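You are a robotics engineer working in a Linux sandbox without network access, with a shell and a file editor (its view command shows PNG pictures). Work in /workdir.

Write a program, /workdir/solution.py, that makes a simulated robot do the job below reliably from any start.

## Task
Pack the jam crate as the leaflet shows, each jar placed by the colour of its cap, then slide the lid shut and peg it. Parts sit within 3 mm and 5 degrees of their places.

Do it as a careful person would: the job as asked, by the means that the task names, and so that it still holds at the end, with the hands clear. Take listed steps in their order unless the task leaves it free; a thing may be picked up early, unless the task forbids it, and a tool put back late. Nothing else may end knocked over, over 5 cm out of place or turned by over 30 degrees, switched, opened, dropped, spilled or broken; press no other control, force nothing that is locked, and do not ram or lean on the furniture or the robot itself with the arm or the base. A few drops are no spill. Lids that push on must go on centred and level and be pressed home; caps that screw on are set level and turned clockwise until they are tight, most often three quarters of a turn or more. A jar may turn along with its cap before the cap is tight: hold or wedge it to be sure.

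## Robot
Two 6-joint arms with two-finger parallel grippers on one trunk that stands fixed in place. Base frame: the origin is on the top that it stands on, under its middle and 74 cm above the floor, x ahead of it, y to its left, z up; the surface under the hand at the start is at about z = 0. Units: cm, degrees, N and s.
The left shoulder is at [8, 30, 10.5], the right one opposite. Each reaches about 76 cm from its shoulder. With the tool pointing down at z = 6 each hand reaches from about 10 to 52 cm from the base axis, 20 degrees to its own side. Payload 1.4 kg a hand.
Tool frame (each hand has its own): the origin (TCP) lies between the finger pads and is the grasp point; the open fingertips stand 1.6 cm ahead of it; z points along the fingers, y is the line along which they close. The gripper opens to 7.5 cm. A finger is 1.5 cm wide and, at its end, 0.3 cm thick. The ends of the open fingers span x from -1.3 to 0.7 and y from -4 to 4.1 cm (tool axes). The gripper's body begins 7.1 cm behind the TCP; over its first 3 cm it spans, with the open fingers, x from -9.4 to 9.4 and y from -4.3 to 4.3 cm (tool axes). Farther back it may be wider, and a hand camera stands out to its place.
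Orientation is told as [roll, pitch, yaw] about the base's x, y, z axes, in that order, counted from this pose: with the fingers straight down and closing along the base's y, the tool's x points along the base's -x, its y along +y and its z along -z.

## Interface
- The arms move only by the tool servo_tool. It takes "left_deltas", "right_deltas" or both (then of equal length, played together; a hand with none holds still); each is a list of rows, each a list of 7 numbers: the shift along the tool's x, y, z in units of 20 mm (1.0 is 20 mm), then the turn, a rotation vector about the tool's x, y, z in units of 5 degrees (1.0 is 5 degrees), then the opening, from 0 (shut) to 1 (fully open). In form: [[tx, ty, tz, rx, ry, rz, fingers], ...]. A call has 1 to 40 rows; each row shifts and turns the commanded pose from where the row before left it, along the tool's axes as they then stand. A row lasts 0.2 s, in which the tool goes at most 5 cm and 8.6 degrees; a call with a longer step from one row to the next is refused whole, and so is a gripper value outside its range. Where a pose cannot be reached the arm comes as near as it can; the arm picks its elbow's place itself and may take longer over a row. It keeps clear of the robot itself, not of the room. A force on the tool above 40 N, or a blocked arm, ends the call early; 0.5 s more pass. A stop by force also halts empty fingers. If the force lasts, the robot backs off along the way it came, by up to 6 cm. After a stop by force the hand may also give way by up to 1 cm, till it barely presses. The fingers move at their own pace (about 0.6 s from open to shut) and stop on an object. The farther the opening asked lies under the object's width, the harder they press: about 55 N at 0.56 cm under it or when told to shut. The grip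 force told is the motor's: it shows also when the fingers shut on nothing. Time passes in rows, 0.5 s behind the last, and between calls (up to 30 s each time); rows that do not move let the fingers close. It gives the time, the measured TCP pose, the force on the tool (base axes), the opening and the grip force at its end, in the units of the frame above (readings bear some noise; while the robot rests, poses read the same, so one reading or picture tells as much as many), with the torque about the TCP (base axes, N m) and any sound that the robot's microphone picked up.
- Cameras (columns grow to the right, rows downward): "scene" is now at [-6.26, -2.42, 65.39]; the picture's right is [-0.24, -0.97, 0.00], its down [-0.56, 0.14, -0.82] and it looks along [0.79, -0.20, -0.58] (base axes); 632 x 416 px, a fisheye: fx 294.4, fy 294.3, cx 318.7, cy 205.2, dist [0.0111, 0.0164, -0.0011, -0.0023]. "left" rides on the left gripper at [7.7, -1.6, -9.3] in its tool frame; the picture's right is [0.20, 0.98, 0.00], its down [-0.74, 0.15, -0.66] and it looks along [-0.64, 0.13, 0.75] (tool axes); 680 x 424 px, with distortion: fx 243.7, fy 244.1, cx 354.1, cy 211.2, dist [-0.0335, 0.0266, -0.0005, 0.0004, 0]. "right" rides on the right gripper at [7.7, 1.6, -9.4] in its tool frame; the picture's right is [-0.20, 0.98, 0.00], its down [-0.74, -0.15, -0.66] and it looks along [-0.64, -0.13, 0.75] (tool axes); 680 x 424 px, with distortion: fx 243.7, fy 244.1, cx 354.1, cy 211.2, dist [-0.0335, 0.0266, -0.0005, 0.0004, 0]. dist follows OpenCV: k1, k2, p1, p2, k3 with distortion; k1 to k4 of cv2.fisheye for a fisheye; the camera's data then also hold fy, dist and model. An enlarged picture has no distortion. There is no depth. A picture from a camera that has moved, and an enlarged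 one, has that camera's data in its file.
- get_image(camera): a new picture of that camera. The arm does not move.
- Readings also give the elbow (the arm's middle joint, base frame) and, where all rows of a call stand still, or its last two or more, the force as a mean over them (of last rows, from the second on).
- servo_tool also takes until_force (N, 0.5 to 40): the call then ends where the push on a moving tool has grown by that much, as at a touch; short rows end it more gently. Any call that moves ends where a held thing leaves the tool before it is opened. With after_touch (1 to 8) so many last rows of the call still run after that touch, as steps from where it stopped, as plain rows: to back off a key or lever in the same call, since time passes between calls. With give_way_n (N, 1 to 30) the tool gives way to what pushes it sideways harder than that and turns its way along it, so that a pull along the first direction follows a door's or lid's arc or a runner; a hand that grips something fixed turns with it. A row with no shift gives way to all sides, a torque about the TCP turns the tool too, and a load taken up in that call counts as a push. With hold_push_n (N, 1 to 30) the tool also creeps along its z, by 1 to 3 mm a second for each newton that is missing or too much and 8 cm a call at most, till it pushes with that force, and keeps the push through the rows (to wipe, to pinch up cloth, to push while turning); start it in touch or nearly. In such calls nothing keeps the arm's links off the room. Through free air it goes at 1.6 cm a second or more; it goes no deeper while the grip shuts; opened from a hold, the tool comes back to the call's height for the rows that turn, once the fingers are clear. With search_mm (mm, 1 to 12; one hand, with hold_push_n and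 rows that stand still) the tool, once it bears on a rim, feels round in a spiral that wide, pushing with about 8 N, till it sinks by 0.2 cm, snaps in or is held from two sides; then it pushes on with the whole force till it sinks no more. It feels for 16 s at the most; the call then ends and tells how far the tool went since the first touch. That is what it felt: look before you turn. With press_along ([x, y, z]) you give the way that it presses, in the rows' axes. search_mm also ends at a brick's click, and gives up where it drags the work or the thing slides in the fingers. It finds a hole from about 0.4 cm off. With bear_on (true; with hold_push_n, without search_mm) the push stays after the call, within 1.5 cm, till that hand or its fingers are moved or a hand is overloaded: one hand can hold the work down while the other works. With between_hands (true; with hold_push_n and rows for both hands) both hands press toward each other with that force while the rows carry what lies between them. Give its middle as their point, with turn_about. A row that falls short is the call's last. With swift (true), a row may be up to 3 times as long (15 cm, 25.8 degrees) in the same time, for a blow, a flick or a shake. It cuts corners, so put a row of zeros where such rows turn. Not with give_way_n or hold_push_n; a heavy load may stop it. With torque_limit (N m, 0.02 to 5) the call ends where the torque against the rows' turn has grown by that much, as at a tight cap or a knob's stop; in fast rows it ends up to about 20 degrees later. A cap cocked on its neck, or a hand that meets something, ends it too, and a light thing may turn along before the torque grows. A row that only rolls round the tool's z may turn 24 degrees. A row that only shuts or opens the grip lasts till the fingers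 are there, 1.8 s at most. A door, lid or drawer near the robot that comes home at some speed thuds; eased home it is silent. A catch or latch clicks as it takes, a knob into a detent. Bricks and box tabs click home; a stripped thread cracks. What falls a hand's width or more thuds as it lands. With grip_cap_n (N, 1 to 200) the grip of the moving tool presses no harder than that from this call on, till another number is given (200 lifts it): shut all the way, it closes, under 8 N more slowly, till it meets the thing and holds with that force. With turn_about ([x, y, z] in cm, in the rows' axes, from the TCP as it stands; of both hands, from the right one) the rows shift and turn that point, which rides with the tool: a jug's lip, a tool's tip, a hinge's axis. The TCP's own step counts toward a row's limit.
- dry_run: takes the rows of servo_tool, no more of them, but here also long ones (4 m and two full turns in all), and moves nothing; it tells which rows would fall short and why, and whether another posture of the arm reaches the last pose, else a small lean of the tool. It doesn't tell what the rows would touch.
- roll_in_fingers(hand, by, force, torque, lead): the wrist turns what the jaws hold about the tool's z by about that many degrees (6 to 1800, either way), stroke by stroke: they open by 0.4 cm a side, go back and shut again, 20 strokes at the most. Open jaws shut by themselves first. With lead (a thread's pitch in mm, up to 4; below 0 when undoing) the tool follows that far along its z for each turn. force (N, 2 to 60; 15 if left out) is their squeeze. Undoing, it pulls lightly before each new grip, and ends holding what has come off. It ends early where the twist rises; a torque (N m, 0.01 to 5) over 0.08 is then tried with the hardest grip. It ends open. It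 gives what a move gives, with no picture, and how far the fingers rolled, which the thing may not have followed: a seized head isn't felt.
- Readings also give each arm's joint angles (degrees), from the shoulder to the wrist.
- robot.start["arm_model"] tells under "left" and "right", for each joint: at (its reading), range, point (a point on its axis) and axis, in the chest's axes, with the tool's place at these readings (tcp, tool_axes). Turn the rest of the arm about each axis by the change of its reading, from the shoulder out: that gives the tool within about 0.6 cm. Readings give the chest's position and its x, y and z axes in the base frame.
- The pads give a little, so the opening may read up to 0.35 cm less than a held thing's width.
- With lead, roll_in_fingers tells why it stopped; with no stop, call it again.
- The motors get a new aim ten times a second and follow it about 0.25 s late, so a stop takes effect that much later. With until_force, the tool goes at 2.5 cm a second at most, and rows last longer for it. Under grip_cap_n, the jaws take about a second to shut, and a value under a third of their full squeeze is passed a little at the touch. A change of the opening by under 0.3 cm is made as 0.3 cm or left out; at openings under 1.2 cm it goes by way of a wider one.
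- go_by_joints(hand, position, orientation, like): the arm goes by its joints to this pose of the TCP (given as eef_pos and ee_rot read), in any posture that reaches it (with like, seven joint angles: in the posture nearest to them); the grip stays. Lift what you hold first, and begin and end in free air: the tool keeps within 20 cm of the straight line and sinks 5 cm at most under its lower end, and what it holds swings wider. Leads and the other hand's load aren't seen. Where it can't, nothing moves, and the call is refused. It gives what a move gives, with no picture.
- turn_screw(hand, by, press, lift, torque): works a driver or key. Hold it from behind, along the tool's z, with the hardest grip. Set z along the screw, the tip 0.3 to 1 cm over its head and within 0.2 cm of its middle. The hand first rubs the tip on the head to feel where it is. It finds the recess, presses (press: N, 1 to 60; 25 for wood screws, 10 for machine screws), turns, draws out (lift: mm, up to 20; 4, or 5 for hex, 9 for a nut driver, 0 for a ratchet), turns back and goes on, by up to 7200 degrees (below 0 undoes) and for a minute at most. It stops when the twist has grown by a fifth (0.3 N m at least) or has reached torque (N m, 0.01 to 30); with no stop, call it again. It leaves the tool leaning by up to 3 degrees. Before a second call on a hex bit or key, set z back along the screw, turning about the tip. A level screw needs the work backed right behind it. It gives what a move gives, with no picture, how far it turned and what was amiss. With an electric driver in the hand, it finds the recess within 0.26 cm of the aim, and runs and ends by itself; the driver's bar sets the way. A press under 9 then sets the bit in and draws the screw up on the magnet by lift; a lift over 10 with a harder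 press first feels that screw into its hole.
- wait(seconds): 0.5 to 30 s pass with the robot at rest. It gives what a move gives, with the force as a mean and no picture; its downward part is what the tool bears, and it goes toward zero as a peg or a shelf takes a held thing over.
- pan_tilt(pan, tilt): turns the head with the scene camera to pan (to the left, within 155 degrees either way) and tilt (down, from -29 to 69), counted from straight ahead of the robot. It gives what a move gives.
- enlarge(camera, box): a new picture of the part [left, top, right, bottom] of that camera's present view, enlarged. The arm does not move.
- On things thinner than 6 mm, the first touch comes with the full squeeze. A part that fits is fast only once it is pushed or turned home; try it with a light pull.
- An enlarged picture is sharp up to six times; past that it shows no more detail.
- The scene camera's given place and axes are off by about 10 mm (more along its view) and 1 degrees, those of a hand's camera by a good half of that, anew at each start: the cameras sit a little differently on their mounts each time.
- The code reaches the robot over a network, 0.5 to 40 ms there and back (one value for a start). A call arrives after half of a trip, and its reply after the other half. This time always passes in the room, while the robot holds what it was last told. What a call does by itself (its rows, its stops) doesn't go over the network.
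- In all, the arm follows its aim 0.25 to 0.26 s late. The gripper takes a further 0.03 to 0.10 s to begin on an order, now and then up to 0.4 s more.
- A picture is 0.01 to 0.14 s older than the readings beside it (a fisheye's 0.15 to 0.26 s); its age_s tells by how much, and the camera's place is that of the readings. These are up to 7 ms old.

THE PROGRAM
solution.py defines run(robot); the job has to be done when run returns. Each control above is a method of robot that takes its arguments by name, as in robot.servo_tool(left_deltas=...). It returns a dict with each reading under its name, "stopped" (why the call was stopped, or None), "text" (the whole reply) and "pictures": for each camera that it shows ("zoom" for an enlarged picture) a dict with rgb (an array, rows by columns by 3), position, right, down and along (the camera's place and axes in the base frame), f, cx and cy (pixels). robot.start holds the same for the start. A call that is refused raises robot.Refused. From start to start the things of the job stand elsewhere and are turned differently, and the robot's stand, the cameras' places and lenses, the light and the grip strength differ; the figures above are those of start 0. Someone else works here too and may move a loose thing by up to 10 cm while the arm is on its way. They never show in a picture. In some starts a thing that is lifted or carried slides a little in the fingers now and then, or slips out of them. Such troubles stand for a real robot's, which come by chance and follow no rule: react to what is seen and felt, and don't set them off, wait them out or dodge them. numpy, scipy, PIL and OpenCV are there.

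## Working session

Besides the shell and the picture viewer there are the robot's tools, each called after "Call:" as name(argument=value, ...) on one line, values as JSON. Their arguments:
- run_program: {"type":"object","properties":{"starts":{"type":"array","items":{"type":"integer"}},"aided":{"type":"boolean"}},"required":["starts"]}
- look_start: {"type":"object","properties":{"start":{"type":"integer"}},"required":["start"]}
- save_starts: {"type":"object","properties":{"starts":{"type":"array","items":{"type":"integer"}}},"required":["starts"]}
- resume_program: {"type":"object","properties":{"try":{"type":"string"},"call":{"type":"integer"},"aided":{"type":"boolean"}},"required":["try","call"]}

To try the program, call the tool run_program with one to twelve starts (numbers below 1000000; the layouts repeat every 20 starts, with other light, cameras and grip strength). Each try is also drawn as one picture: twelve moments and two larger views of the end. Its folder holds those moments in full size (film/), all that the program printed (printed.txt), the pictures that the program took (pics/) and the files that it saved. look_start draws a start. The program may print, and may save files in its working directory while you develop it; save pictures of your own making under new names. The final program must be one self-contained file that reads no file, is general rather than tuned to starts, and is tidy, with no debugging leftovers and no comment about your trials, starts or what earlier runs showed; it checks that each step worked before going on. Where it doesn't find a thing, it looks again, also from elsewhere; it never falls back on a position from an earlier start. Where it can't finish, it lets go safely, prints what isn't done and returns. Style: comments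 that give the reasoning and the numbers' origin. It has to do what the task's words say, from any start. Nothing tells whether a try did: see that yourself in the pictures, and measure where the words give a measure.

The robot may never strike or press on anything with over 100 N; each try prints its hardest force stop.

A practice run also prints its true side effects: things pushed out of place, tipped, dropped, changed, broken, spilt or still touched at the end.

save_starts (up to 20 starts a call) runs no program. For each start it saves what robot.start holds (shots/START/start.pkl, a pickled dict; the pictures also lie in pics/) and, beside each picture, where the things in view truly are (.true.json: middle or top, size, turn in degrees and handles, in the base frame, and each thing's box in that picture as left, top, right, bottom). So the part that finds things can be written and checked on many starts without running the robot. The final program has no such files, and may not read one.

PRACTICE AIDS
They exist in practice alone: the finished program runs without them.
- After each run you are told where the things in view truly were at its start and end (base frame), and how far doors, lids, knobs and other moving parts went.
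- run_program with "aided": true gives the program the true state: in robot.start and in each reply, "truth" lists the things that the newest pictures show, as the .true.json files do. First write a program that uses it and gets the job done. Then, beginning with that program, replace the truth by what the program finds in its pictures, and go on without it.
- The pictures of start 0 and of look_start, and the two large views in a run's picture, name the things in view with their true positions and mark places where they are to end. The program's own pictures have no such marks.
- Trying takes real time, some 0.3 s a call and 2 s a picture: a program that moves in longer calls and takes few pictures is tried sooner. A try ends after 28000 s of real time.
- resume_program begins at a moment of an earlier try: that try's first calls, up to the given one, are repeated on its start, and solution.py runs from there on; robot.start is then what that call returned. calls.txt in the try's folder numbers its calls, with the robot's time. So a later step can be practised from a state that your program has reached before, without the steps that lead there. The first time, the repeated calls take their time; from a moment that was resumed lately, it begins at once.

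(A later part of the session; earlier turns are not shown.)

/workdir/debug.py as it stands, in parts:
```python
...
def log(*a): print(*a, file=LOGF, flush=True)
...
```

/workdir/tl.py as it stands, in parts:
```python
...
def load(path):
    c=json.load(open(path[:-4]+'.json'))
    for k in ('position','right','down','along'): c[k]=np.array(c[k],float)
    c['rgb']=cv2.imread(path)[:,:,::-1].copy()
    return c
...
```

```bash
cd /workdir && cat > lg.sh <<'E'
#!/bin/bash
# lg.sh RUN from to : compact log
awk -v a=$2 -v b=$3 '{n=$1+0; if($1 ~ /^[0-9]+$/) cur=n; if(cur>=a && cur<=b) print}' runs/$1*/log.txt | sed -e 's/  */ /g' -e 's/\[ /[/g' -e 's/ \]/]/g' -e 's/ [0-9.]*s$//' -e 's/ ok: world err.*yaw err [-0-9.]*/   ok/' | grep -v '^   ok *$' | cut -c1-170
E
chmod +x lg.sh; ./lg.sh 013 55 140
```

```text
 56 fit long divider share 0.93 n 136 odd 0.4 shift [-0. 0.01 0.02 0.03 0.08 0.09]
   ok in crate [2.49 -0.03 12.94] true [2.3 0.06 13.] yaw -88.0 tilt 0
 56 fit crate share 0.89 n 549 odd 2.9 shift [0.21 -0.05 0.02 0.27 0.05 -0.1]
 56 t=114 > insert_divider long divider
 56 t=114 > line_up long divider 0.2
 57 go right [22.21 1.64 13.95] miss [-0.12 -0.11 -0.07] [-0.1 0.47 0.14] F [-1.6 -7. -3.7] gap 0.21
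 58 fit long divider share 0.96 n 138 odd 0.7 shift [0.03 -0.01 -0.02 -0.09 -0.28 0.07]
   ok in crate [0.12 -0.14 11.93] true [0.1 -0.1 12.] yaw -104.0 tilt 1
 58 fit crate share 0.94 n 549 odd 1.7 shift [0.02 0.02 0.01 0.26 0.06 -0.05]
 59 fit crate share 0.96 n 587 odd 4.6 shift [0.16 0.02 0.2 0.02 -0.17 -0.24]
 59 fit long divider share 0.98 n 105 odd 3.6 shift [-0.04 -0.01 0.08 -0.17 0.69 0.13]
   ok in crate [0.09 -0.11 11.95] true [0.1 -0.1 12.] yaw -104.0 tilt 1
 line_up None offset [0.08 -0.15 8.75 -0.73 0.15 -15.65] height 8.76
 59 t=117 > sink long divider 8.370000000000001 
 60 go right [22.23 1.57 12.9] miss [0.04 0.08 0.31] [0.44 0.25 -0.05] F [1. 0.3 1.8] gap 0.21
 62 go right [22.23 1.57 12.9] miss [-0.04 0.07 0.14] [0.17 0.02 -0.02] F [-0.5 -1.1 0.3] gap 0.21
 sink True offset [-0.08 -0.05 7.91 -0.04 0.16 -16.02] height 7.94
 63 go right [22.23 1.57 10.23] miss [-0.09 -0.03 0.1] [0.04 -0.08 -0.05] F [1.2 2.9 1.7] gap 0.21
 63 t=129 > line_up long divider 0.08
 64 go right [22.27 1.56 9.98] miss [0.14 0.02 -0.02] [0.19 0.03 -0.17] F [-0.8 -0.1 0.8] gap 0.21
 65 fit long divider share 0.98 n 138 odd 1.0 shift [0.03 0. 0. 0.22 -0.3 -0.01]
   ok in crate [-0.02 0.13 8.03] true [0. 0. 8.1] yaw -89.0 tilt 0
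 65 fit crate share 0.91 n 668 odd 1.4 shift [0.06 0.14 0.02 -0.06 -0.09 -0.15]
 66 fit crate share 0.96 n 584 odd 1.7 shift [0.03 -0.13 0.11 -0.02 -0.15 0.03]
 66 fit long divider share 1.00 n 42 odd 0.4 shift [0.01 -0.02 0.02 -0.08 0.13 -0.03]
   ok in crate [-0.06 -0.01 8.02] true [0. 0. 8.1] yaw -89.0 tilt 0
 line_up None offset [-0.06 -0. 4.82 0.12 0.08 -0.05] height 4.84
 66 t=132 > sink long divider 4.4 
 67 go right [22.35 1.54 8.93] miss [-0.03 0.06 0.03] [0.07 -0.03 -0.02] F [-2.9 -4.7 -1.3] gap 0.21
 sink True offset [-0.06 -0.02 3.83 0.03 0.07 -0.02] height 3.84
 67 t=135 > seat long divider
 68 go right [22.35 1.54 4.88] miss [0.05 0.09 0.26] [0.15 -0.13 -0.05] F [-1.2 1.2 2.5] gap 0.21
 seat None offset [-0.1 0.06 0.01 0.13 0.15 -0.05] height 0.03
 68 t=137 > let_go long divider 2.4
 70 go right [22.38 1.63 7.62] miss [0.07 0.14 -0.01] [0.11 -0.02 0.] F [-0.3 -0.4 -3.2] gap 2.42
 71 go right [22.43 -0.65 16.] miss [0.12 0.08 -0.03] [0.31 -0.19 -0.22] F [-1.5 0.4 -2.9] gap 2.42
 72 fit crate share 0.92 n 511 odd 0.3 shift [-0.01 0.02 0.01 -0.01 0.11 -0.12]
 72 fit long divider share 0.94 n 82 odd 7.7 shift [0.4 0.1 -0.02 0.43 0.29 -0.06]
   ok in crate [0.37 0.08 3.16] true [0. 0. 3.2] yaw -89.0 tilt 0
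 72 t=141 > fit_divider short divider 1
 72 t=141 > pick short divider 1
 74 fit parts tray share 0.72 n 210 odd 10.0 shift [0.01 -0.05 -0.3 -0.08 -0.18 -0.22]
 74 fit lid share 0.98 n 124 odd 89.6 shift [0.11 -0.2 0.52 -0.15 0.83 0.09]
 74 fit short divider 1 share 0.97 n 96 odd 10.8 shift [-0.09 -0.2 0.04 -0.14 -0.05 0.06]
   ok in crate [21.27 18.68 2.96] true [21.23 18.83 3.] yaw -90.0 tilt 0
 75 go right [40.88 -22.18 8.36] miss [-0.07 0.06 0.17] [0.01 -0.3 -0.17] F [1.2 -0.3 1.9] gap 1.99
 76 fit short divider 1 share 0.94 n 88 odd 1.6 shift [-0.08 -0. 0.06 0.01 -0.09 -0.06]
   ok in crate [21.26 18.67 2.97] true [21.23 18.83 3.] yaw -90.0 tilt 0
 77 go right [40.87 -22.17 5.36] miss [0.04 -0.05 0.17] [0.04 -0.19 -0.21] F [1.1 0. 2.5] gap 1.99
 78 go right [40.87 -22.17 5.36] miss [0.03 -0.04 -0.] [-0.06 0.1 -0.03] F [-1.4 0.6 1.] gap 1.99
 79 fit short divider 1 share 0.84 n 75 odd 0.5 shift [0.01 0.03 -0.02 -0.07 -0.08 -0.06]
   ok in crate [21.26 18.68 2.97] true [21.23 18.83 3.] yaw -90.0 tilt 0
 81 go right [40.86 -22.2 7.84] miss [0.1 0.02 -0.24] [-0.01 0.18 -0.05] F [-0.3 0.1 -5.4] gap 0.21
 82 go right [40.96 -22.18 15.04] miss [-0.02 0.01 -0.14] [-0.02 0.09 0.01] F [-6.3 -1.7 -5.4] gap 0.21
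 83 fit short divider 1 share 0.93 n 65 odd 2.2 shift [-0.07 0. 0.03 -0.39 -0.17 0.15]
   ok in crate [21.19 18.74 12.65] true [21.23 18.93 12.7] yaw -90.0 tilt 0
 83 t=154 > bring short divider 1
 85 fit short divider 1 share 0.91 n 63 odd 1.3 shift [-0.02 0.01 0.01 -0.19 -0.08 0.07]
   ok in crate [-3.11 -2.4 12.8] true [-3.14 -2.35 12.9] yaw -179.0 tilt 0
 85 fit crate share 0.89 n 469 odd 6.4 shift [0.04 -0.04 0.03 0.55 -0.25 0.29]
 85 t=161 > insert_divider short divider 1
 85 t=161 > line_up short divider 1 0.2
 86 go right [19.85 3.86 14.23] miss [0.03 -0.08 0.16] [-0.01 -0.37 0.16] F [0. 5.4 3.] gap 0.21
 87 fit short divider 1 share 0.89 n 68 odd 0.6 shift [0.01 -0. 0.01 -0.09 -0.35 0.09]
   ok in crate [-2.98 0.05 12.21] true [-3. -0.25 12.3] yaw -158.0 tilt 1
 87 fit crate share 0.92 n 567 odd 3.0 shift [-0.01 0.13 0.05 -0.02 0.06 -0.18]
 88 fit crate share 0.98 n 368 odd 1.3 shift [-0.05 -0.08 0.08 -0.09 -0.08 0.03]
 88 fit short divider 1 share 0.00 n 0 odd 0.0 shift [0. 0. 0. 0. 0. 0.]
 line_up None offset [0.08 -0.06 8.95 -0.02 -0.1 20.34] height 8.95
 88 t=165 > sink short divider 1 8.370000000000001 
 89 go right [19.86 3.9 13.16] miss [-0.05 0.05 0.13] [0.11 -0. -0.3] F [-0.3 -1.6 0.7] gap 0.21
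 sink True offset [-0.05 -0.05 7.9 0.02 0.1 19.7] height 7.91
 90 go right [19.86 3.9 11.29] miss [0.01 0. 0.01] [-0.1 -0.02 0.02] F [-0.7 4.5 1.5] gap 0.21
 90 t=169 > line_up short divider 1 0.15
 91 go right [19.71 4.81 11.04] miss [-0.05 0.04 -0.06] [-0.16 -0.2 -0.4] F [-1.3 -9.2 -4.2] gap 0.21
 92 fit short divider 1 share 0.85 n 44 odd 0.3 shift [-0. 0.01 0.02 0.07 0.08 0.06]
   ok in crate [-3.07 -0.04 8.82] true [-3.1 -0.05 8.9] yaw -179.0 tilt 1
 92 fit crate share 0.93 n 536 odd 4.8 shift [0. -0.01 -0. 0.35 -0.31 -0.04]
 93 fit crate share 0.97 n 322 odd 0.4 shift [0.02 0.02 -0.05 -0. -0.06 0.09]
 93 fit short divider 1 share 0.00 n 0 odd 0.0 shift [0. 0. 0. 0. 0. 0.]
 line_up None offset [0.01 0. 5.63 0.04 -0.01 -0.34] height 5.63
 93 t=172 > sink short divider 1 5.2 
 94 go right [19.69 4.82 9.98] miss [0.15 -0.05 0.1] [0.08 0.01 0.01] F [2. 6.2 2.7] gap 0.21
 sink True offset [0.04 0.15 4.7 -0.01 0.08 0.01] height 4.70
 95 go right [19.69 4.81 7.98] miss [-0.05 -0. 0.03] [0.42 -0.09 -0.16] F [0.7 0.3 2.3] gap 0.21
 95 t=177 > seat short divider 1
 96 go right [19.69 4.81 5.13] miss [0.07 -0.02 0.2] [0.2 -0.13 -0.14] F [-0.2 1.2 2.5] gap 0.21
 seat None offset [0.01 0.08 -0.04 0.13 0.2 -0.14] height -0.03
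 96 t=178 > let_go short divider 1 2.0
 98 go right [19.7 4.87 7.84] miss [0.01 0.1 -0.06] [0.28 -0.02 -0.09] F [2.8 3.2 -1.7] gap 1.99
 99 go right [17.38 4.99 16.] miss [-0.02 -0.04 -0.11] [0.33 0.03 0.24] F [-0.4 -6.7 -3.3] gap 1.99
 100 fit crate share 0.87 n 468 odd 1.6 shift [0.03 -0.03 -0.01 0.24 -0.06 0.09]
 100 fit short divider 1 share 0.87 n 35 odd 0.4 shift [0.01 -0. 0.02 -0.07 -0.03 -0.4]
   ok in crate [-3.05 -0. 3.21] true [-3.1 0.01 3.2] yaw -179.0 tilt 0
 100 t=182 > fit_divider short divider 2
 100 t=182 > pick short divider 2
 102 fit parts tray share 0.90 n 226 odd 12.0 shift [0.1 0.08 -0.34 -0.06 0.07 -0.01]
 102 fit lid share 0.81 n 214 odd 85.5 shift [0.16 -0.34 0.37 -0.68 -0.09 -0.09]
 102 fit short divider 2 share 0.68 n 96 odd 8.5 shift [-0.14 0.02 0.06 -0.53 -0.07 -0.35]
   ok in crate [35.06 18.44 2.94] true [35.15 17.98 3.] yaw -90.0 tilt 0
 103 go right [40.79 -30.83 8.36] miss [-0. 0.16 0.25] [0.16 -0.33 0.17] F [0.6 -0.4 3.] gap 1.99
 104 fit short divider 2 share 0.85 n 92 odd 8.0 shift [0.03 0.24 0.11 0.15 -0.09 0.16]
   ok in crate [35.05 18.42 2.95] true [35.15 17.98 3.] yaw -90.0 tilt 0
 105 go right [40.78 -30.82 5.37] miss [-0.01 0.02 0.07] [0.1 0.19 -0.21] F [0.7 0.1 1.2] gap 1.99
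 106 fit short divider 2 share 0.86 n 79 odd 3.9 shift [-0.06 0.06 0.02 0.16 -0.19 -0.26]
   ok in crate [35.06 18.41 2.96] true [35.15 17.98 3.] yaw -90.0 tilt 0
 108 go right [40.84 -30.75 7.96] miss [0.12 0.07 -0.03] [0.12 -0.28 0.1] F [0. 0. -2.1] gap 0.21
 109 go right [40.78 -30.68 15.34] miss [0.01 0.07 -0.15] [0.08 -0.12 0.04] F [-1.1 -0.4 -3.3] gap 0.21
 110 fit short divider 2 share 0.96 n 64 odd 1.3 shift [-0.01 0.01 0.07 -0.02 -0.17 -0.08]
   ok in crate [34.94 18.53 12.82] true [35.16 18.28 12.8] yaw -90.0 tilt 3
 110 t=196 > bring short divider 2
 112 fit short divider 2 share 0.86 n 67 odd 3.3 shift [-0.01 -0.02 -0. -0.27 -0.04 0.23]
   ok in crate [3. -2.36 12.89] true [3.02 -2.41 12.9] yaw 2.0 tilt 1
 112 fit crate share 0.85 n 481 odd 1.2 shift [-0.03 -0.02 0.04 0.1 0.04 0.23]
 112 t=203 > insert_divider short divider 2
 112 t=203 > line_up short divider 2 0.2
 113 go right [19.79 -2.21 14.32] miss [-0.04 0.05 0.03] [0.08 -0.24 -0.09] F [0.5 3.5 1.2] gap 0.21
 114 fit short divider 2 share 0.92 n 67 odd 1.5 shift [-0. -0.02 -0.02 -0.19 -0.34 0.16]
   ok in crate [3. -0.01 12.05] true [2.99 -0.3 12.1] yaw 22.0 tilt 1
 114 fit crate share 0.88 n 511 odd 5.7 shift [0.03 0.22 -0. 0.05 0.04 -0.27]
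 115 fit crate share 0.99 n 492 odd 1.1 shift [-0.05 0.05 -0.1 -0.05 -0.02 -0.11]
 115 fit short divider 2 share 0.00 n 0 odd 0.0 shift [0. 0. 0. 0. 0. 0.]
 line_up None offset [-0.09 -0.17 8.82 -0.17 0.13 20.23] height 8.84
 115 t=207 > sink short divider 2 8.370000000000001 
 116 go right [19.83 -2.19 13.27] miss [-0.03 0.03 0.06] [0.05 0.05 -0.02] F [-0.5 3.4 2.2] gap 0.21
 sink True offset [-0.03 -0.03 7.83 -0.04 0.06 19.98] height 7.83
 117 go right [19.83 -2.19 11.4] miss [-0.02 -0.02 0.01] [-0.03 0.01 -0.07] F [-1.2 1.7 1.9] gap 0.21
 117 t=211 > line_up short divider 2 0.15
 118 go right [19.68 -1.29 11.15] miss [-0.02 0.08 -0.13] [0.14 -0.21 -0.31] F [0.4 -4.5 -2.9] gap 0.21
 119 fit short divider 2 share 0.83 n 46 odd 0.0 shift [0. 0. 0. 0.01 0.04 0.03]
   ok in crate [2.98 -0.01 8.73] true [3. -0. 8.8] yaw 1.0 tilt 1
 119 fit crate share 0.91 n 552 odd 1.3 shift [-0.11 -0.09 -0. 0.02 0.1 0.29]
 120 fit crate share 0.99 n 397 odd 2.8 shift [0.09 0.03 0.05 -0.13 -0.01 -0.21]
 120 fit short divider 2 share 0.00 n 0 odd 0.0 shift [0. 0. 0. 0. 0. 0.]
 line_up None offset [0.02 0.06 5.55 0.25 0.06 -0.52] height 5.57
 120 t=214 > sink short divider 2 5.2 
 121 go right [19.68 -1.26 10.1] miss [0.12 0.05 0.06] [0.17 -0.01 0.35] F [-0.3 0.7 2.6] gap 0.21
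 sink True offset [-0.08 0.13 4.66 0.01 0.17 0.35] height 4.66
 122 go right [19.68 -1.27 8.1] miss [-0. -0.03 0.07] [0.08 0.01 0.22] F [1.4 0.1 2.1] gap 0.21
 122 t=218 > seat short divider 2
 123 go right [19.68 -1.27 5.25] miss [0.05 0.01 0.21] [0.27 -0.08 0.01] F [0.6 0.4 3.9] gap 0.21
 seat None offset [-0.03 0.06 -0.03 0.08 0.27 0.01] height -0.02
 123 t=220 > let_go short divider 2 2.0
 125 go right [19.7 -1.27 7.84] miss [0. -0.12 -0.08] [-0.17 0.08 -0.06] F [-0.3 0. -2.7] gap 1.99
 126 go right [17.36 -1.4 16.] miss [-0.05 0.08 0.09] [-0.1 -0.09 0.04] F [-0.3 -7. -4.4] gap 1.99
 127 fit crate share 0.86 n 476 odd 0.7 shift [0.05 -0.03 0.01 0.15 0.01 0.13]
 127 fit short divider 2 share 0.98 n 36 odd 0.2 shift [0.02 -0.04 0.02 0.11 -0.04 -0.15]
   ok in crate [3.01 -0.01 3.21] true [3. -0.1 3.2] yaw 2.0 tilt 0
 128 t=229 > view_crate left
 130 fit crate share 0.95 n 424 odd 1.3 shift [0.06 0.02 0.04 -0.12 0.12 -0.1]
 130 t=234 > fit_jar red jar
 130 t=234 > pick red jar
 132 fit jar tray share 0.80 n 119 odd 8.0 shift [-0.74 -0.01 0.11 0.13 0.59 0.08]
 132 fit yellow jar share 0.89 n 78 odd 8.0 shift [-0.2 0.23 -0.1 0.33 -0.03 0.13]
   ok in crate [-27. 23.11 3.85] true [-26.9 23.45 3.8] yaw -111.0 tilt 0
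 132 fit purple jar share 0.00 n 0 odd 0.0 shift [0. 0. 0. 0. 0. 0.]
 132 fit green jar share 0.92 n 83 odd 5.8 shift [0.22 0.12 -0.15 -0.07 0.02 0.03]
   ok in crate [-18.26 22.94 3.83] true [-18.1 23.15 3.8] yaw -83.0 tilt 0
 132 fit orange jar share 0.97 n 38 odd 7.3 shift [0.09 -0.14 -0.08 0.13 -0.02 0.24]
   ok in crate [-27.47 5.66 3.84] true [-27.51 5.86 3.8] yaw -69.0 tilt 0
 132 fit blue jar share 0.89 n 136 odd 1.0 shift [0.03 0. -0.01 0.18 0.07 -0.]
   ok in crate [-27.26 14.39 3.85] true [-27.21 14.66 3.8] yaw -55.0 tilt 0
 132 fit red jar share 0.94 n 141 odd 0.7 shift [0.05 0.01 0. 0.05 -0.03 0.02]
   ok in crate [-18.48 14.2 3.84] true [-18.41 14.35 3.8] yaw -125.0 tilt 0
 133 go left [36.01 20.21 10.65] miss [0.09 -0.03 0.14] [0.03 -0.29 -0.02] F [2.8 -1.9 4.4] gap 6.61
 134 fit red jar share 0.89 n 162 odd 2.0 shift [-0.02 0.01 0.01 0.12 -0.28 -0.02]
   ok in crate [-18.48 14.2 3.84] true [-18.41 14.35 3.8] yaw -125.0 tilt 0
 135 go left [36.01 20.21 7.65] miss [-0.02 -0.02 0.13] [-0.04 0.06 0.02] F [-0.1 0.7 1.9] gap 6.61
 136 fit red jar share 0.92 n 169 odd 2.0 shift [0.03 -0.04 -0.1 -0.11 -0.01 -0.02]
   ok in crate [-18.48 14.2 3.84] true [-18.41 14.35 3.8] yaw -125.0 tilt 0
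 138 go left [36.02 20.16 10.33] miss [-0.47 0.13 -0.7] [0.59 1.6 -0.05] F [0.3 0. -5.4] gap 4.87
 139 go left [35.55 20.29 17.55] miss [-0.28 0.15 -0.55] [0.53 1.27 0.01] F [-4.4 2.6 -7.] gap 4.87
 140 fit red jar share 0.85 n 156 odd 0.5 shift [0.02 -0.03 -0.01 -0.27 -0.2 0.02]
   ok in crate [-18.77 13.26 13.08] true [-18.75 13.36 13.] yaw -125.0 tilt 3
 140 t=248 > bring red jar
```

```bash
cd /workdir && ./lg.sh 013 141 300 | grep -v -e 'fit .* jar share' -e 'jar tray' | awk '/ok in crate/{ if(skip) next } /> pick/{skip=1} /> bring/{skip=0} {print}' | grep -v 'fit crate.*odd [0-4]\.' | head -150; tail -1 runs/013_start16/log.txt
```

```text
   ok in crate [-6.17 0.44 13.18] true [-6.29 0.52 13.] yaw -125.0 tilt 2
 142 t=251 > insert_jar red jar
 142 t=251 > line_up red jar 0.2
 143 go left [24.72 7.57 16.78] miss [-0.08 0.06 -0.28] [0.34 0.36 0.12] F [-1.5 1.6 -4.5] gap 4.87
   ok in crate [-5.94 2.74 12.59] true [-5.91 2.71 12.5] yaw -125.0 tilt 1
 144 fit crate share 0.96 n 317 odd 6.2 shift [-0.04 0.18 -0.06 0.06 -0.09 0.08]
 146 go left [24.76 7.59 16.78] miss [-0.08 0.07 -0.2] [0.4 0.35 0.11] F [-1.9 0.6 -5.3] gap 4.87
 147 go left [24.76 7.59 16.78] miss [-0.13 0.05 -0.19] [0.4 0.35 -0.19] F [0.6 -0.6 -3.] gap 4.87
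 148 go left [24.76 7.59 16.78] miss [-0.09 0.06 -0.18] [0.3 0.34 0.08] F [0.4 -2. -3.] gap 4.87
 149 go left [24.76 7.59 16.78] miss [-0.12 0.04 -0.13] [0.3 0.34 -0.02] F [1. -2.4 -3.5] gap 4.87
 line_up None offset [0.17 -0.41 8.69 -0.34 0.3 -0.02] height 8.71
 149 t=258 > sink red jar 8.370000000000001 
 150 go left [24.76 7.59 15.73] miss [-0.14 0.09 -0.26] [0.58 0.43 -0.02] F [1.7 -3.9 -0.3] gap 4.87
 sink True offset [0.08 -0.45 7.51 -0.43 0.58 -0.02] height 7.54
 150 t=259 > line_up red jar 0.12
 151 go left [25.02 7.72 13.61] miss [-0.04 0.12 -0.24] [0.56 0.31 0.08] F [0.8 -4.4 1.8] gap 4.87
   ok in crate [-6.14 3.03 9.45] true [-6.19 3.12 9.3] yaw -125.0 tilt 1
 154 go left [25.05 7.72 13.61] miss [-0.15 -0.02 -0.19] [0.59 0.46 -0.06] F [2.6 -4.7 -0.9] gap 4.87
 155 go left [25.05 7.72 13.61] miss [-0.07 0.06 -0.22] [0.12 0.23 0.07] F [-1.6 -0.8 -3.1] gap 4.87
 156 go left [25.05 7.72 13.61] miss [-0.13 0.11 -0.18] [0.31 0.34 0.04] F [-0.8 2.5 -5.] gap 4.87
 157 go left [25.05 7.72 13.61] miss [0. -0.07 0.06] [-0.15 0.01 0.06] F [0.3 0.5 -2.1] gap 4.87
 line_up None offset [0.2 0. 5.71 -0.01 -0.15 0.06] height 5.72
 157 t=265 > sink red jar 5.2 
 158 go left [25.05 7.72 12.56] miss [-0.04 0.07 -0.24] [0.2 0.2 -0.] F [0.6 -2.8 1.4] gap 4.87
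 sink True offset [0.02 -0.07 4.36 -0.2 0.2 -0.] height 4.37
 158 t=266 > seat red jar 
 159 go left [25.05 7.71 7.71] miss [0.09 -0.27 0.33] [-0.64 -0.3 -0.03] F [1.1 -1.3 3.7] gap 4.87
 seat None offset [0.47 0.13 0.08 0.3 -0.64 -0.03] height 0.11
 159 t=269 > let_go red jar 5.5
 161 go left [25.25 7.27 10.56] miss [0.13 -0.24 0.19] [-0.45 -0.34 -0.09] F [-0.7 1.2 -4.1] gap 5.46
 162 go left [23.04 7.03 16.] miss [0.1 -0.24 0.16] [-0.36 -0.72 0.12] F [1.2 0.2 -1.9] gap 5.46
   ok in crate [-5.55 3.28 4.08] true [-5.54 3.3 4.] yaw -125.0 tilt 0
 163 t=273 > fit_jar yellow jar
 163 t=273 > pick yellow jar
 166 go left [44.85 28.72 10.65] miss [0.15 0.06 0.18] [-0. -0.67 0.23] F [0.8 -1.1 2.5] gap 6.58
 168 go left [44.85 28.73 7.65] miss [-0.11 0.06 -0.2] [0.1 0.04 -0.19] F [-5.1 -0.1 0.4] gap 6.58
 169 go left [44.85 28.73 7.65] miss [-0.09 0.01 -0.07] [0.2 0.05 -0.06] F [-2.8 -1. -2.7] gap 6.58
 172 go left [44.78 28.76 10.25] miss [-0.36 0.03 -0.81] [0.01 1.61 0.04] F [0. 1. -5.9] gap 4.93
 173 go left [44.41 28.79 17.47] miss [-0.28 -0.05 -0.49] [0.04 1.22 -0.06] F [-8.6 -0.1 -7.7] gap 4.93
 174 t=288 > bring yellow jar
   ok in crate [-0.07 0.68 13.18] true [0.01 0.6 13.] yaw -111.0 tilt 1
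 176 t=294 > insert_jar yellow jar
 176 t=294 > line_up yellow jar 0.2
 177 go left [24.68 1.99 16.7] miss [-0.01 -0.04 -0.42] [0.54 0.2 -0.36] F [0.8 -4.3 1.8] gap 4.93
   ok in crate [0.01 2.82 12.45] true [0.05 2.7 12.3] yaw -112.0 tilt 1
 178 fit crate share 0.95 n 329 odd 5.2 shift [-0.08 0.09 0.03 -0.01 -0.15 0.19]
 180 go left [24.75 2.06 16.7] miss [-0.07 0.03 -0.26] [0.67 0.48 -0.1] F [-0.6 1. -6.4] gap 4.93
 181 go left [24.75 2.06 16.7] miss [-0.03 -0.06 -0.17] [0.41 0.06 -0.11] F [1. -5.2 -0.5] gap 4.93
 line_up None offset [0.01 -0.29 8.65 -0.06 0.41 -0.11] height 8.67
 181 t=298 > sink yellow jar 8.370000000000001 
 182 go left [24.75 2.06 15.65] miss [-0.09 0.15 -0.18] [0.4 0.26 -0.01] F [1.7 -6.1 0.9] gap 4.93
 sink True offset [-0.2 -0.37 7.58 -0.26 0.39 -0.01] height 7.61
 182 t=300 > line_up yellow jar 0.12
 183 go left [25. 2.06 13.53] miss [0.02 0.17 -0.04] [0.48 0.17 0.13] F [0. -3.4 1.4] gap 4.93
   ok in crate [-0.2 3.1 9.66] true [-0.25 3. 9.5] yaw -111.0 tilt 1
 186 go left [25.03 2.08 13.53] miss [-0.1 0.03 -0.2] [0.27 0.18 -0.19] F [1.4 -4. 1.7] gap 4.93
 187 go left [25.03 2.08 13.53] miss [0.07 0.08 -0.19] [0.27 0.18 0.11] F [-1.7 0.8 -5.6] gap 4.93
 188 go left [25.03 2.08 13.53] miss [-0.06 0.01 -0.15] [0.18 0.18 -0.22] F [1.4 -0.3 -3.9] gap 4.93
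 189 go left [25.03 2.08 13.53] miss [0.01 0.08 -0.16] [0.27 0.18 0.01] F [0.2 -0.4 -3.5] gap 4.93
 line_up None offset [-0.12 -0.01 5.49 -0.18 0.27 0.01] height 5.51
 189 t=305 > sink yellow jar 5.2 
 190 go left [25.03 2.08 12.48] miss [0.02 -0.22 0.07] [-0.28 -0.05 -0.1] F [1.6 -2.5 -0.7] gap 4.93
 sink True offset [0.26 0.03 4.67 0.05 -0.28 -0.1] height 4.68
 190 t=307 > seat yellow jar 
 191 go left [25.03 2.08 7.63] miss [0.09 -0.21 0.36] [-0.65 -0.28 0.07] F [0.1 -2.4 4.5] gap 4.93
 seat None offset [0.29 0.13 0.11 0.28 -0.65 0.07] height 0.14
 191 t=309 > let_go yellow jar 5.5
 193 go left [25.19 1.78 10.5] miss [0.2 -0.18 0.14] [-0.81 -0.45 0.17] F [-1. -1.8 -2.3] gap 5.53
 194 go left [23.06 1.57 16.] miss [0.15 -0.11 0.27] [-0.55 -0.71 0.05] F [2.4 -0.7 -2.7] gap 5.53
   ok in crate [0.22 3.24 4.11] true [0.16 3.3 4.] yaw -111.0 tilt 0
 195 t=313 > fit_jar purple jar
 195 t=313 > pick purple jar
 198 go left [27.17 20.45 10.66] miss [0.03 -0.08 0.16] [-0.21 -0.74 -0.03] F [1.4 -0.3 1.7] gap 6.61
 200 go left [27.17 20.44 7.66] miss [-0.02 0.07 -0.02] [0.24 0.01 0.16] F [-0.5 -0.1 2.5] gap 6.61
 203 go left [27.16 20.48 10.21] miss [-0.24 0.17 -0.34] [0.51 0.8 0.01] F [-0.9 0.4 -4.3] gap 4.87
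 204 go left [26.91 20.65 17.41] miss [-0.24 0.12 -0.4] [0.51 0.87 -0.1] F [-1.8 1.7 -6.] gap 4.87
 205 t=326 > bring purple jar
   ok in crate [5.99 0.68 13.38] true [5.91 0.7 13.2] yaw -97.0 tilt 1
 207 t=331 > insert_jar purple jar
 207 t=331 > line_up purple jar 0.2
 208 go left [24.8 -3.82 16.63] miss [-0.08 -0.08 -0.13] [0.32 0.17 0.06] F [-0.3 0.3 0.2] gap 4.87
   ok in crate [5.91 2.76 12.74] true [5.95 2.7 12.6] yaw -97.0 tilt 1
 211 go left [24.84 -3.79 16.63] miss [0.01 -0.09 -0.28] [0.21 0.08 -0.] F [-0.2 -4. 0.8] gap 4.87
 212 go left [24.84 -3.79 16.63] miss [-0.02 -0.11 -0.27] [0.21 0.08 -0.1] F [-2.7 3.8 -6.3] gap 4.87
 213 go left [24.84 -3.79 16.63] miss [-0.01 -0.1 -0.25] [0.21 0.08 -0.] F [-0.9 0.2 -3.4] gap 4.87
 214 go left [24.84 -3.79 16.63] miss [-0.04 -0.15 -0.23] [0.22 0.08 -0.1] F [1.7 -2.8 -1.6] gap 4.87
 line_up None offset [-0.13 -0.3 8.59 -0.08 0.22 -0.1] height 8.60
 214 t=337 > sink purple jar 8.370000000000001 
 215 go left [24.84 -3.79 15.58] miss [-0.01 -0.09 -0.68] [0.78 0.33 0.03] F [2.1 -5.5 2.8] gap 4.87
 sink True offset [-0.26 -0.3 7.09 -0.33 0.78 0.02] height 7.13
 215 t=338 > line_up purple jar 0.12
 216 go left [25.09 -4.04 13.46] miss [-0.03 -0.09 -0.3] [0.53 0.23 0.04] F [-0.4 -3.6 1.2] gap 4.87
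   ok in crate [6.16 3.06 9.39] true [6.15 2.99 9.3] yaw -97.0 tilt 1
 219 go left [25.11 -4.01 13.47] miss [-0.27 0.02 -0.63] [0.95 0.43 -0.17] F [0.4 2.8 -4.1] gap 4.87
 220 go left [25.11 -4.01 13.47] miss [-0.04 -0.06 -0.41] [0.58 0.32 -0.1] F [1.7 -5.4 -1.1] gap 4.87
 221 go left [25.11 -4.01 13.47] miss [-0.06 -0.1 -0.41] [0.49 0.32 -0.13] F [2.1 -5.4 0.2] gap 4.87
 222 go left [25.11 -4.01 13.47] miss [-0.04 -0.09 -0.42] [0.49 0.32 -0.13] F [0.8 -1.7 -1.8] gap 4.87
 line_up None offset [0.03 -0.08 5.23 -0.32 0.49 -0.13] height 5.26
 222 t=344 > sink purple jar 5.2 
 223 go left [25.11 -4.01 12.42] miss [-0.07 -0.07 -0.41] [0.68 0.33 -0.05] F [2.7 -8.9 2.1] gap 4.87
 sink True offset [-0.02 -0.11 4.19 -0.33 0.68 -0.05] height 4.23
 223 t=345 > seat purple jar 
 224 go left [25.12 -4.01 7.57] miss [-0.11 0.02 0.33] [0.33 0.24 -0.14] F [1.7 -6.4 6.2] gap 4.87
 seat None offset [-0.06 -0.14 0.08 -0.24 0.33 -0.14] height 0.10
 224 t=348 > let_go purple jar 5.5
 226 go left [25.1 -3.95 10.44] miss [0.16 -0.35 0.17] [-0.35 -0.2 -0.02] F [0.1 0. -2.1] gap 5.49
 227 go left [22.91 -4.29 16.] miss [0.18 -0.34 0.13] [-0.3 -0.38 0.09] F [0.6 3.9 -4.6] gap 5.49
   ok in crate [5.97 2.96 4.07] true [5.9 2.9 4.] yaw -97.0 tilt 0
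 228 t=352 > fit_jar green jar
 228 t=352 > pick green jar
 231 go left [44.67 19.99 10.64] miss [0.13 -0.06 0.05] [0.23 -0.11 0.07] F [8.1 -3.6 3.2] gap 6.58
 233 go left [44.68 19.99 7.64] miss [0. 0.13 0.15] [-0.04 -0.3 0.37] F [0.2 -1.2 3.] gap 6.58
 234 go left [44.68 19.99 7.64] miss [-0. -0. 0.1] [0.14 -0.29 0.04] F [2. -0.4 1.] gap 6.58
 237 go left [44.65 20.07 10.35] miss [-0.4 0.16 -0.84] [0.4 1.41 0.07] F [-0.3 0.1 -5.9] gap 4.87
 238 go left [44.25 20.23 17.58] miss [-0.26 0.16 -0.28] [0.16 0.68 0.16] F [-5.6 1.5 -7.6] gap 4.87
 239 t=367 > bring green jar
   ok in crate [-6.07 -5.43 13.39] true [-6.19 -5.39 13.2] yaw -83.0 tilt 1
 241 t=373 > insert_jar green jar
 241 t=373 > line_up green jar 0.2
 242 go left [19.16 7.72 16.81] miss [-0.03 0.07 -0.11] [0.44 0.22 0.1] F [-2.4 -2. 1.] gap 4.87
   ok in crate [-5.96 -2.9 12.76] true [-6. -2.89 12.7] yaw -83.0 tilt 1
 line_up None offset [0.15 0.13 8.73 -0.33 0.4 -0.03] height 8.76
 244 t=375 > sink green jar 8.370000000000001 
 245 go left [19.17 7.72 15.75] miss [0.06 0.03 -0.05] [0.34 -0.18 -0.17] F [0.2 -2.7 0.4] gap 4.87
 sink True offset [0.18 0.33 7.72 0.18 0.34 -0.17] height 7.74
 245 t=378 > line_up green jar 0.12
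 246 go left [18.93 7.85 13.63] miss [-0.14 -0.04 -0.11] [0.05 0.3 -0.06] F [0.7 -3.6 -0.9] gap 4.87
   ok in crate [-5.94 -3.28 9.59] true [-6.11 -3.09 9.5] yaw -83.0 tilt 1
 line_up None offset [0.07 -0.14 5.56 -0.59 0.07 -0.06] height 5.58
 248 t=379 > sink green jar 5.2 
 249 go left [18.88 7.8 12.58] miss [-0.02 0.07 -0.07] [-0.06 -0.23 0.15] F [2.2 -2.3 1.9] gap 4.87
 sink True offset [0.06 0.01 4.53 0.23 -0.06 0.15] height 4.54
 249 t=382 > seat green jar 
 250 go left [18.88 7.8 7.73] miss [0.09 -0.26 0.33] [-0.71 -0.17 0.] F [-0.9 -1.6 5.2] gap 4.9
 seat None offset [0.47 0.11 0.08 0.17 -0.71 0.] height 0.11
 250 t=384 > let_go green jar 5.5
 252 go left [19. 7.33 10.63] miss [0.08 -0.28 0.18] [-0.8 -0.35 -0.13] F [0.5 -0.2 -3.3] gap 5.49
 253 go left [16.74 7.02 16.] miss [0.07 -0.26 0.11] [-1.01 -0.49 0.17] F [1.7 3.6 -3.8] gap 5.49
   ok in crate [-5.6 -3.05 4.07] true [-5.55 -3. 4.] yaw -83.0 tilt 0
 254 t=388 > fit_jar orange jar
 254 t=388 > pick orange jar
 257 go left [27.42 29.2 10.64] miss [0.02 0.07 0.22] [-0.1 -0.48 0.27] F [3.3 -1.2 3.] gap 6.58
259 TEXT ["left hand out of reach, approached as far as the arm can: row 5 (row 5: the arm would meet the robot's body; short by 0.7 cm and 0.0 degrees)"]
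real time 672
real time 672
```

```bash
cd /workdir && grep -A1 'fit crate' runs/013_start16/log.txt | awk '/fit crate/{n=$1} /world err/{print n, $0}' | sed 's/  */ /g' | awk 'NR%4==1' | cut -c1-70; python3 - <<'E'
import pickle
R=pickle.load(open('/workdir/runs/013_start16/replies.pkl','rb'))
last=None
for i,(n,r) in enumerate(R,1):
    tr=r.get('truth')
    if isinstance(tr,dict): tr=tr.get('things')
    for t in tr or []:
        if t['name']=='jam crate' and (t['centre'],t['yaw'])!=last: last=(t['centre'],t['yaw']); print(i,last)
print(R[-1][1]['text'][:1500])
E
```

```text
9 ok: world err [ 1.37 -2.14 -0.01] yaw err -0.9 
25 ok: world err [ 3.41 -0.96 -0.01] yaw err -1.9 
35 ok: world err [ 3.12 -1.03 -0.01] yaw err -1.6 
58 ok: world err [ 2.95 -0.93 -0.02] yaw err -0.8 
72 ok: world err [ 3.08 -1.02 -0.01] yaw err -1.2 
92 ok: world err [ 3.03 -0.98 -0. ] yaw err -1.2 
114 ok: world err [ 3.02 -0.99 -0. ] yaw err -1.9 
127 ok: world err [ 2.98 -0.98 -0. ] yaw err -1.7 
145 ok: world err [ 3. -0.97 0. ] yaw err -2.0 
176 ok: world err [ 2.93 -1.01 0. ] yaw err -1.3 
185 ok: world err [ 3.01 -0.92 0. ] yaw err -1.2 
210 ok: world err [ 3. -0.94 0.01] yaw err -1.1 
241 ok: world err [ 2.99 -0.94 0.01] yaw err -2.1 
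248 ok: world err [ 2.98 -0.99 0.01] yaw err -2.1 
1 ([33.0, 1.6, 4.5], 85.0)
22 ([18.9, 2.5, 4.5], 35.0)
38 ([19.0, 2.7, 4.8], -88.0)
39 ([19.3, 2.7, 4.5], -89.0)
96 ([19.3, 2.7, 4.5], -88.0)
160 ([19.4, 3.0, 4.5], -89.0)
225 ([19.4, 2.8, 4.5], -88.0)
251 ([19.3, 2.9, 4.5], -89.0)
time: 397.5
left_eef_pos: [23.75, 30.52, 8.22]
left_ee_rot: [-0.3, -20.8, 4.3]
left_force: [0.9, 2.2, 2.2]
left_wrist_torque: [0.01, 0.09, -0.04]
left_finger_gap: 6.58
left_finger_force: 0.2
left_joint angles: [-1.7, -31.8, 0.0, 137.1, 53.8, 90.6, 2.4]
left_elbow: [-5.9, 29.69, 32.91]
left hand out of reach, approached as far as the arm can: row 5 (row 5: the arm would meet the robot's body; short by 0.7 cm and 0.0 degrees)
right_eef_pos: [23.12, -37.99, 16.55]
right_ee_rot: [-1.4, -7.1, 3.0]
right_force: [0.3, 0.1, 0.3]
right_wrist_torque: [-0.03, -0.02, -0.03]
right_finger_gap: 1.99
right_finger_force: 0.1
right_joint angles: [-21.1, -15.0, 0.0, 107.5, 80.5, 88.4, -24.0]
right_elbow: [1.51, -28.29, 36.01]
left joints allow a turn about the tool's z of: [0.0, -120.0]
chest position: [-0.01, 0.01, 10.51]
chest axes: [[1.0, 0.0, 0.0], [0.0, 1.0, 0.0], [0.0, 0.0, 1.0]]
head pan, tilt: [0.1, 58.0]
```

View /workdir/runs/013_start16/ov_253.jpg

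```text
The path /workdir/runs/013_start16/ov_253.jpg does not exist. Please provide a valid path.
```

```bash
cd /workdir && awk '{if($1 ~ /^[0-9]+$/) cur=$1; if(cur>=9 && cur<=48) print}' runs/013_start16/log.txt | sed 's/  */ /g' | grep -v -e 'red jar' -e ' go ' | cut -c1-100 | grep -v 'jar  *share' | head -70; ls runs/013_start16/*.jpg | wc -l; ls runs/013_start16 | grep -v jpg | tr '\n' ' '; cat runs/013_start16/pics/008_scene.json; cat runs/013_start16/pics/009_zoom.json
```

```text
 9 fit crate share 0.99 n 998 odd 6.9 shift [ 2.69 2.48 3.15 -0.04 -0.39 -0.39] 0.6s
 9 fit crate share 0.86 n 1004 odd 7.2 shift [-2.62 -2.4 3.06 0.12 1.39 0.35] 0.4s
 9 fit crate share 0.99 n 998 odd 6.9 shift [ 2.69 2.48 3.15 -0.04 -0.39 -0.39] 0.4s
 ok: world err [ 1.37 -2.14 -0.01] yaw err -0.9 
 9 fit parts tray share 0.91 n 498 odd 9.8 shift [ 0.1 -0.51 0.23 -0.49 0.28 1.16] 0.3s
 9 fit parts tray share 0.92 n 498 odd 12.9 shift [ 0.01 1.89 0.22 -0.45 0.35 1.15] 0.3s
 9 fit parts tray share 0.92 n 498 odd 30.9 shift [ 0.09 -5.87 0.13 -0.33 0.37 5.03] 0.3s
 9 fit parts tray share 0.91 n 495 odd 19.6 shift [ 1.12 0.92 0.18 -0.43 0.36 9.03] 0.3s
 10 fit parts tray share 0.82 n 1218 odd 24.7 shift [ 0.27 -5.64 0.16 -0.18 -0.29 4.48] 0.7s
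 10 fit parts tray share 0.28 n 1234 odd 4.2 shift [ 0.33 -1.44 0.03 0.35 0.02 1.51] 0.6s
 10 fit parts tray share 0.82 n 1218 odd 24.7 shift [ 0.27 -5.64 0.16 -0.18 -0.29 4.48] 0.6s
 10 fit long divider share 0.96 n 129 odd 0.2 shift [ 0.01 -0.04 0.03 0.1 -0.04 0.02] 0.2s
 ok: world err [ 2.67 -2.21 -0. ] yaw err -1.1 in crate [-25.58 -13.12 3. ] true [-25.54 -13.28 3. ]
 10 fit short divider 1 share 0.92 n 126 odd 0.5 shift [ 0.01 -0.05 0.05 0.09 -0.09 -0.03] 0.1s
 ok: world err [ 2.8 -2.11 -0.01] yaw err -1.2 in crate [-19.22 -7.11 3. ] true [-19.25 -7.2 3. ] ya
 10 fit short divider 2 share 0.95 n 101 odd 0.5 shift [ 0.05 0.04 -0.05 0. 0.07 0.19] 0.1s
 ok: world err [ 2.51 -2.14 0. ] yaw err -1.2 in crate [-32.79 -8.17 3.02] true [-32.79 -8.39 3. ] y
 10 fit lid share 0.93 n 353 odd 1.8 shift [ 0.06 0.05 -0.12 -0.03 -0.13 -0.04] 0.2s
 ok: world err [ 2.68 -1.9 -0.06] yaw err -1.3 in crate [-24.62 3.01 2.97] true [-24.74 2.85 3. ] ya
 10 fit peg share 0.87 n 45 odd 0.3 shift [ 0.03 -0.03 0.02 -0.17 0.01 -0.01] 0.1s
 ok: world err [ 2.38 -1.92 0.11] yaw err -1.3 in crate [-37.65 2.5 2.45] true [-37.74 2.22 2.3 ] ya
 10 fit jar tray share 0.80 n 158 odd 9.7 shift [-0.03 -0.31 0.38 -0.12 -0.38 0.99] 0.2s
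 10 fit jar tray share 0.79 n 158 odd 12.9 shift [-0.12 2.09 0.39 -0.14 -0.39 1.01] 0.2s
 10 fit jar tray share 0.67 n 154 odd 1.6 shift [ 0.39 -0.37 0.08 -0.01 0.02 3.26] 0.2s
 10 fit jar tray share 0.67 n 154 odd 3.4 shift [ 0.27 -1.99 -0.03 -0.1 -0.05 -1.01] 0.2s
 11 fit jar tray share 0.66 n 447 odd 3.1 shift [ 0.03 0.13 -0.3 0.18 -0.03 1.11] 0.4s
 11 fit jar tray share 0.67 n 446 odd 4.7 shift [-0.05 -0.11 -0.34 -0.18 0.15 1.1 ] 0.3s
 11 fit jar tray share 0.67 n 446 odd 4.7 shift [-0.05 -0.11 -0.34 -0.18 0.15 1.1 ] 0.3s
 ok: world err [ 3.63 -1.94 0.05] yaw err -55.0 in crate [20.05 1.56 3.84] true [19.92 1.74 3.8 ] ya
 ok: world err [ 3.78 -2.18 0.05] yaw err -69.0 in crate [29.48 -6.46 3.84] true [29.46 -6.26 3.8 ] 
 ok: world err [ 3.57 -1.81 0.05] yaw err -83.0 in crate [19.29 10.4 3.85] true [19.16 10.51 3.8 ] y
 ok: world err [ 3.58 -2.24 0.05] yaw err 83.0 in crate [20.65 -7.11 3.84] true [20.69 -7.02 3.8 ] y
 ok: world err [ 4.17 -1.51 0.05] yaw err 69.0 in crate [28.08 11.09 3.84] true [27.92 11.28 3.8 ] y
 ok: world err [ 4.13 -1.73 0.05] yaw err 55.0 in crate [28.74 2.37 3.85] true [28.69 2.51 3.8 ] yaw
 12 t=10 > bring_crate
 12 t=10 > view_crate right
 14 fit crate share 0.86 n 441 odd 7.9 shift [-0.29 3.16 -0.71 0.3 3.5 2.59] 0.4s
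 ok: world err [ 3.36 -1.72 -0.01] yaw err -1.1 
 17 fit crate share 0.91 n 521 odd 6.6 shift [ 0.51 -0.07 0.14 0.01 -0.48 0.33] 0.5s
 ok: world err [ 3.27 -1.67 -0.01] yaw err -1.2 
 19 fit crate share 0.89 n 545 odd 1.5 shift [ 0.02 -0.09 -0. -0.07 0.13 -0.08] 0.5s
 ok: world err [ 3.27 -1.66 -0.01] yaw err -1.2 
 25 fit crate share 0.85 n 527 odd 1.6 shift [ 0.05 0.03 0.15 0.23 -0.32 0.46] 0.4s
 ok: world err [ 3.41 -0.96 -0.01] yaw err -1.9 
 25 t=53 > view_crate right
 27 fit crate share 0.95 n 412 odd 5.5 shift [ 0.11 0.01 0.3 0.62 -0.57 -0.11] 0.5s
 ok: world err [ 3.44 -0.99 -0.01] yaw err -1.9 
 28 t=60 > view_crate left
 30 fit crate share 0.96 n 504 odd 24.3 shift [-2.6 2.39 0.17 -0.84 0.74 4.24] 0.5s
 ok: world err [ 3.21 -1.02 -0.01] yaw err -1.7 
 33 fit crate share 0.93 n 501 odd 6.6 shift [-0.5 0.83 -0.08 0.3 0.37 -0.19] 0.5s
 ok: world err [ 3.14 -1.03 -0.01] yaw err -1.6 
 35 fit crate share 0.87 n 576 odd 5.1 shift [-0.17 -0.04 0.09 -0.11 0.27 -0.1 ] 0.5s
 ok: world err [ 3.12 -1.03 -0.01] yaw err -1.6 
 41 fit crate share 0.92 n 510 odd 4.2 shift [ 0.02 0.5 -0.6 -0.4 0.42 -0.08] 0.5s
 ok: world err [ 3.06 -0.49 -0.02] yaw err -0.8 
 41 t=88 > view_crate left
 43 fit crate share 0.94 n 439 odd 4.5 shift [ 0.3 -0.05 0.06 0. 0.29 -0.01] 0.5s
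 ok: world err [ 3.02 -0.68 -0.02] yaw err -0.7 
 44 t=95 > fit_divider long divider
 44 t=95 > pick long divider
 46 fit parts tray share 0.92 n 200 odd 9.5 shift [ 0.6 -0.07 -0.54 -0.21 0.13 0.13] 0.3s
 46 fit lid share 0.83 n 183 odd 95.0 shift [ 0.11 -0.31 0.51 0.04 0.91 -0.06] 0.2s
 46 fit long divider share 0.94 n 113 odd 19.0 shift [-0.13 -0.3 0.06 -0.26 -0.2 0.17] 0.1s
 ok: world err [ 2.19 -1.69 0.02] yaw err -1.6 in crate [28.64 23.89 3.04] true [28.13 24.21 3. ] ya
 48 fit long divider share 0.91 n 136 odd 3.8 shift [ 0.15 0.05 0.05 0.21 -0.11 -0.28] 0.3s
 ok: world err [ 2.2 -1.7 0.02] yaw err -1.7 in crate [28.67 23.86 3.04] true [28.13 24.21 3. ] yaw 
88
calls.txt ck_044.pkl ck_056.pkl ck_072.pkl ck_085.pkl ck_100.pkl ck_112.pkl ck_130.pkl ck_142.pkl ck_163.pkl ck_176.pkl ck_195.pkl ck_207.pkl ck_228.pkl ck_241.pkl ck_254.pkl film film.png log.txt pics printed.txt replies.pkl solution.py start.pkl {"position": [-8.32, 0.01, 61.81], "right": [0.0016, -1.0, 0.0], "down": [-0.8484, -0.0014, -0.5293], "along": [0.5293, 0.0009, -0.8484], "f": 294.4, "cx": 318.7, "cy": 205.2, "fy": 294.3, "dist": [0.0111, 0.0164, -0.0011, -0.0023], "model": "fisheye", "age_s": 0.202}{"position": [-8.32, 0.01, 61.81], "right": [0.0016, -1.0, 0.0], "down": [-0.8484, -0.0014, -0.5293], "along": [0.5293, 0.0009, -0.8484], "f": 413.2, "cx": 316.4, "cy": 240.1, "age_s": 0.185}
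```

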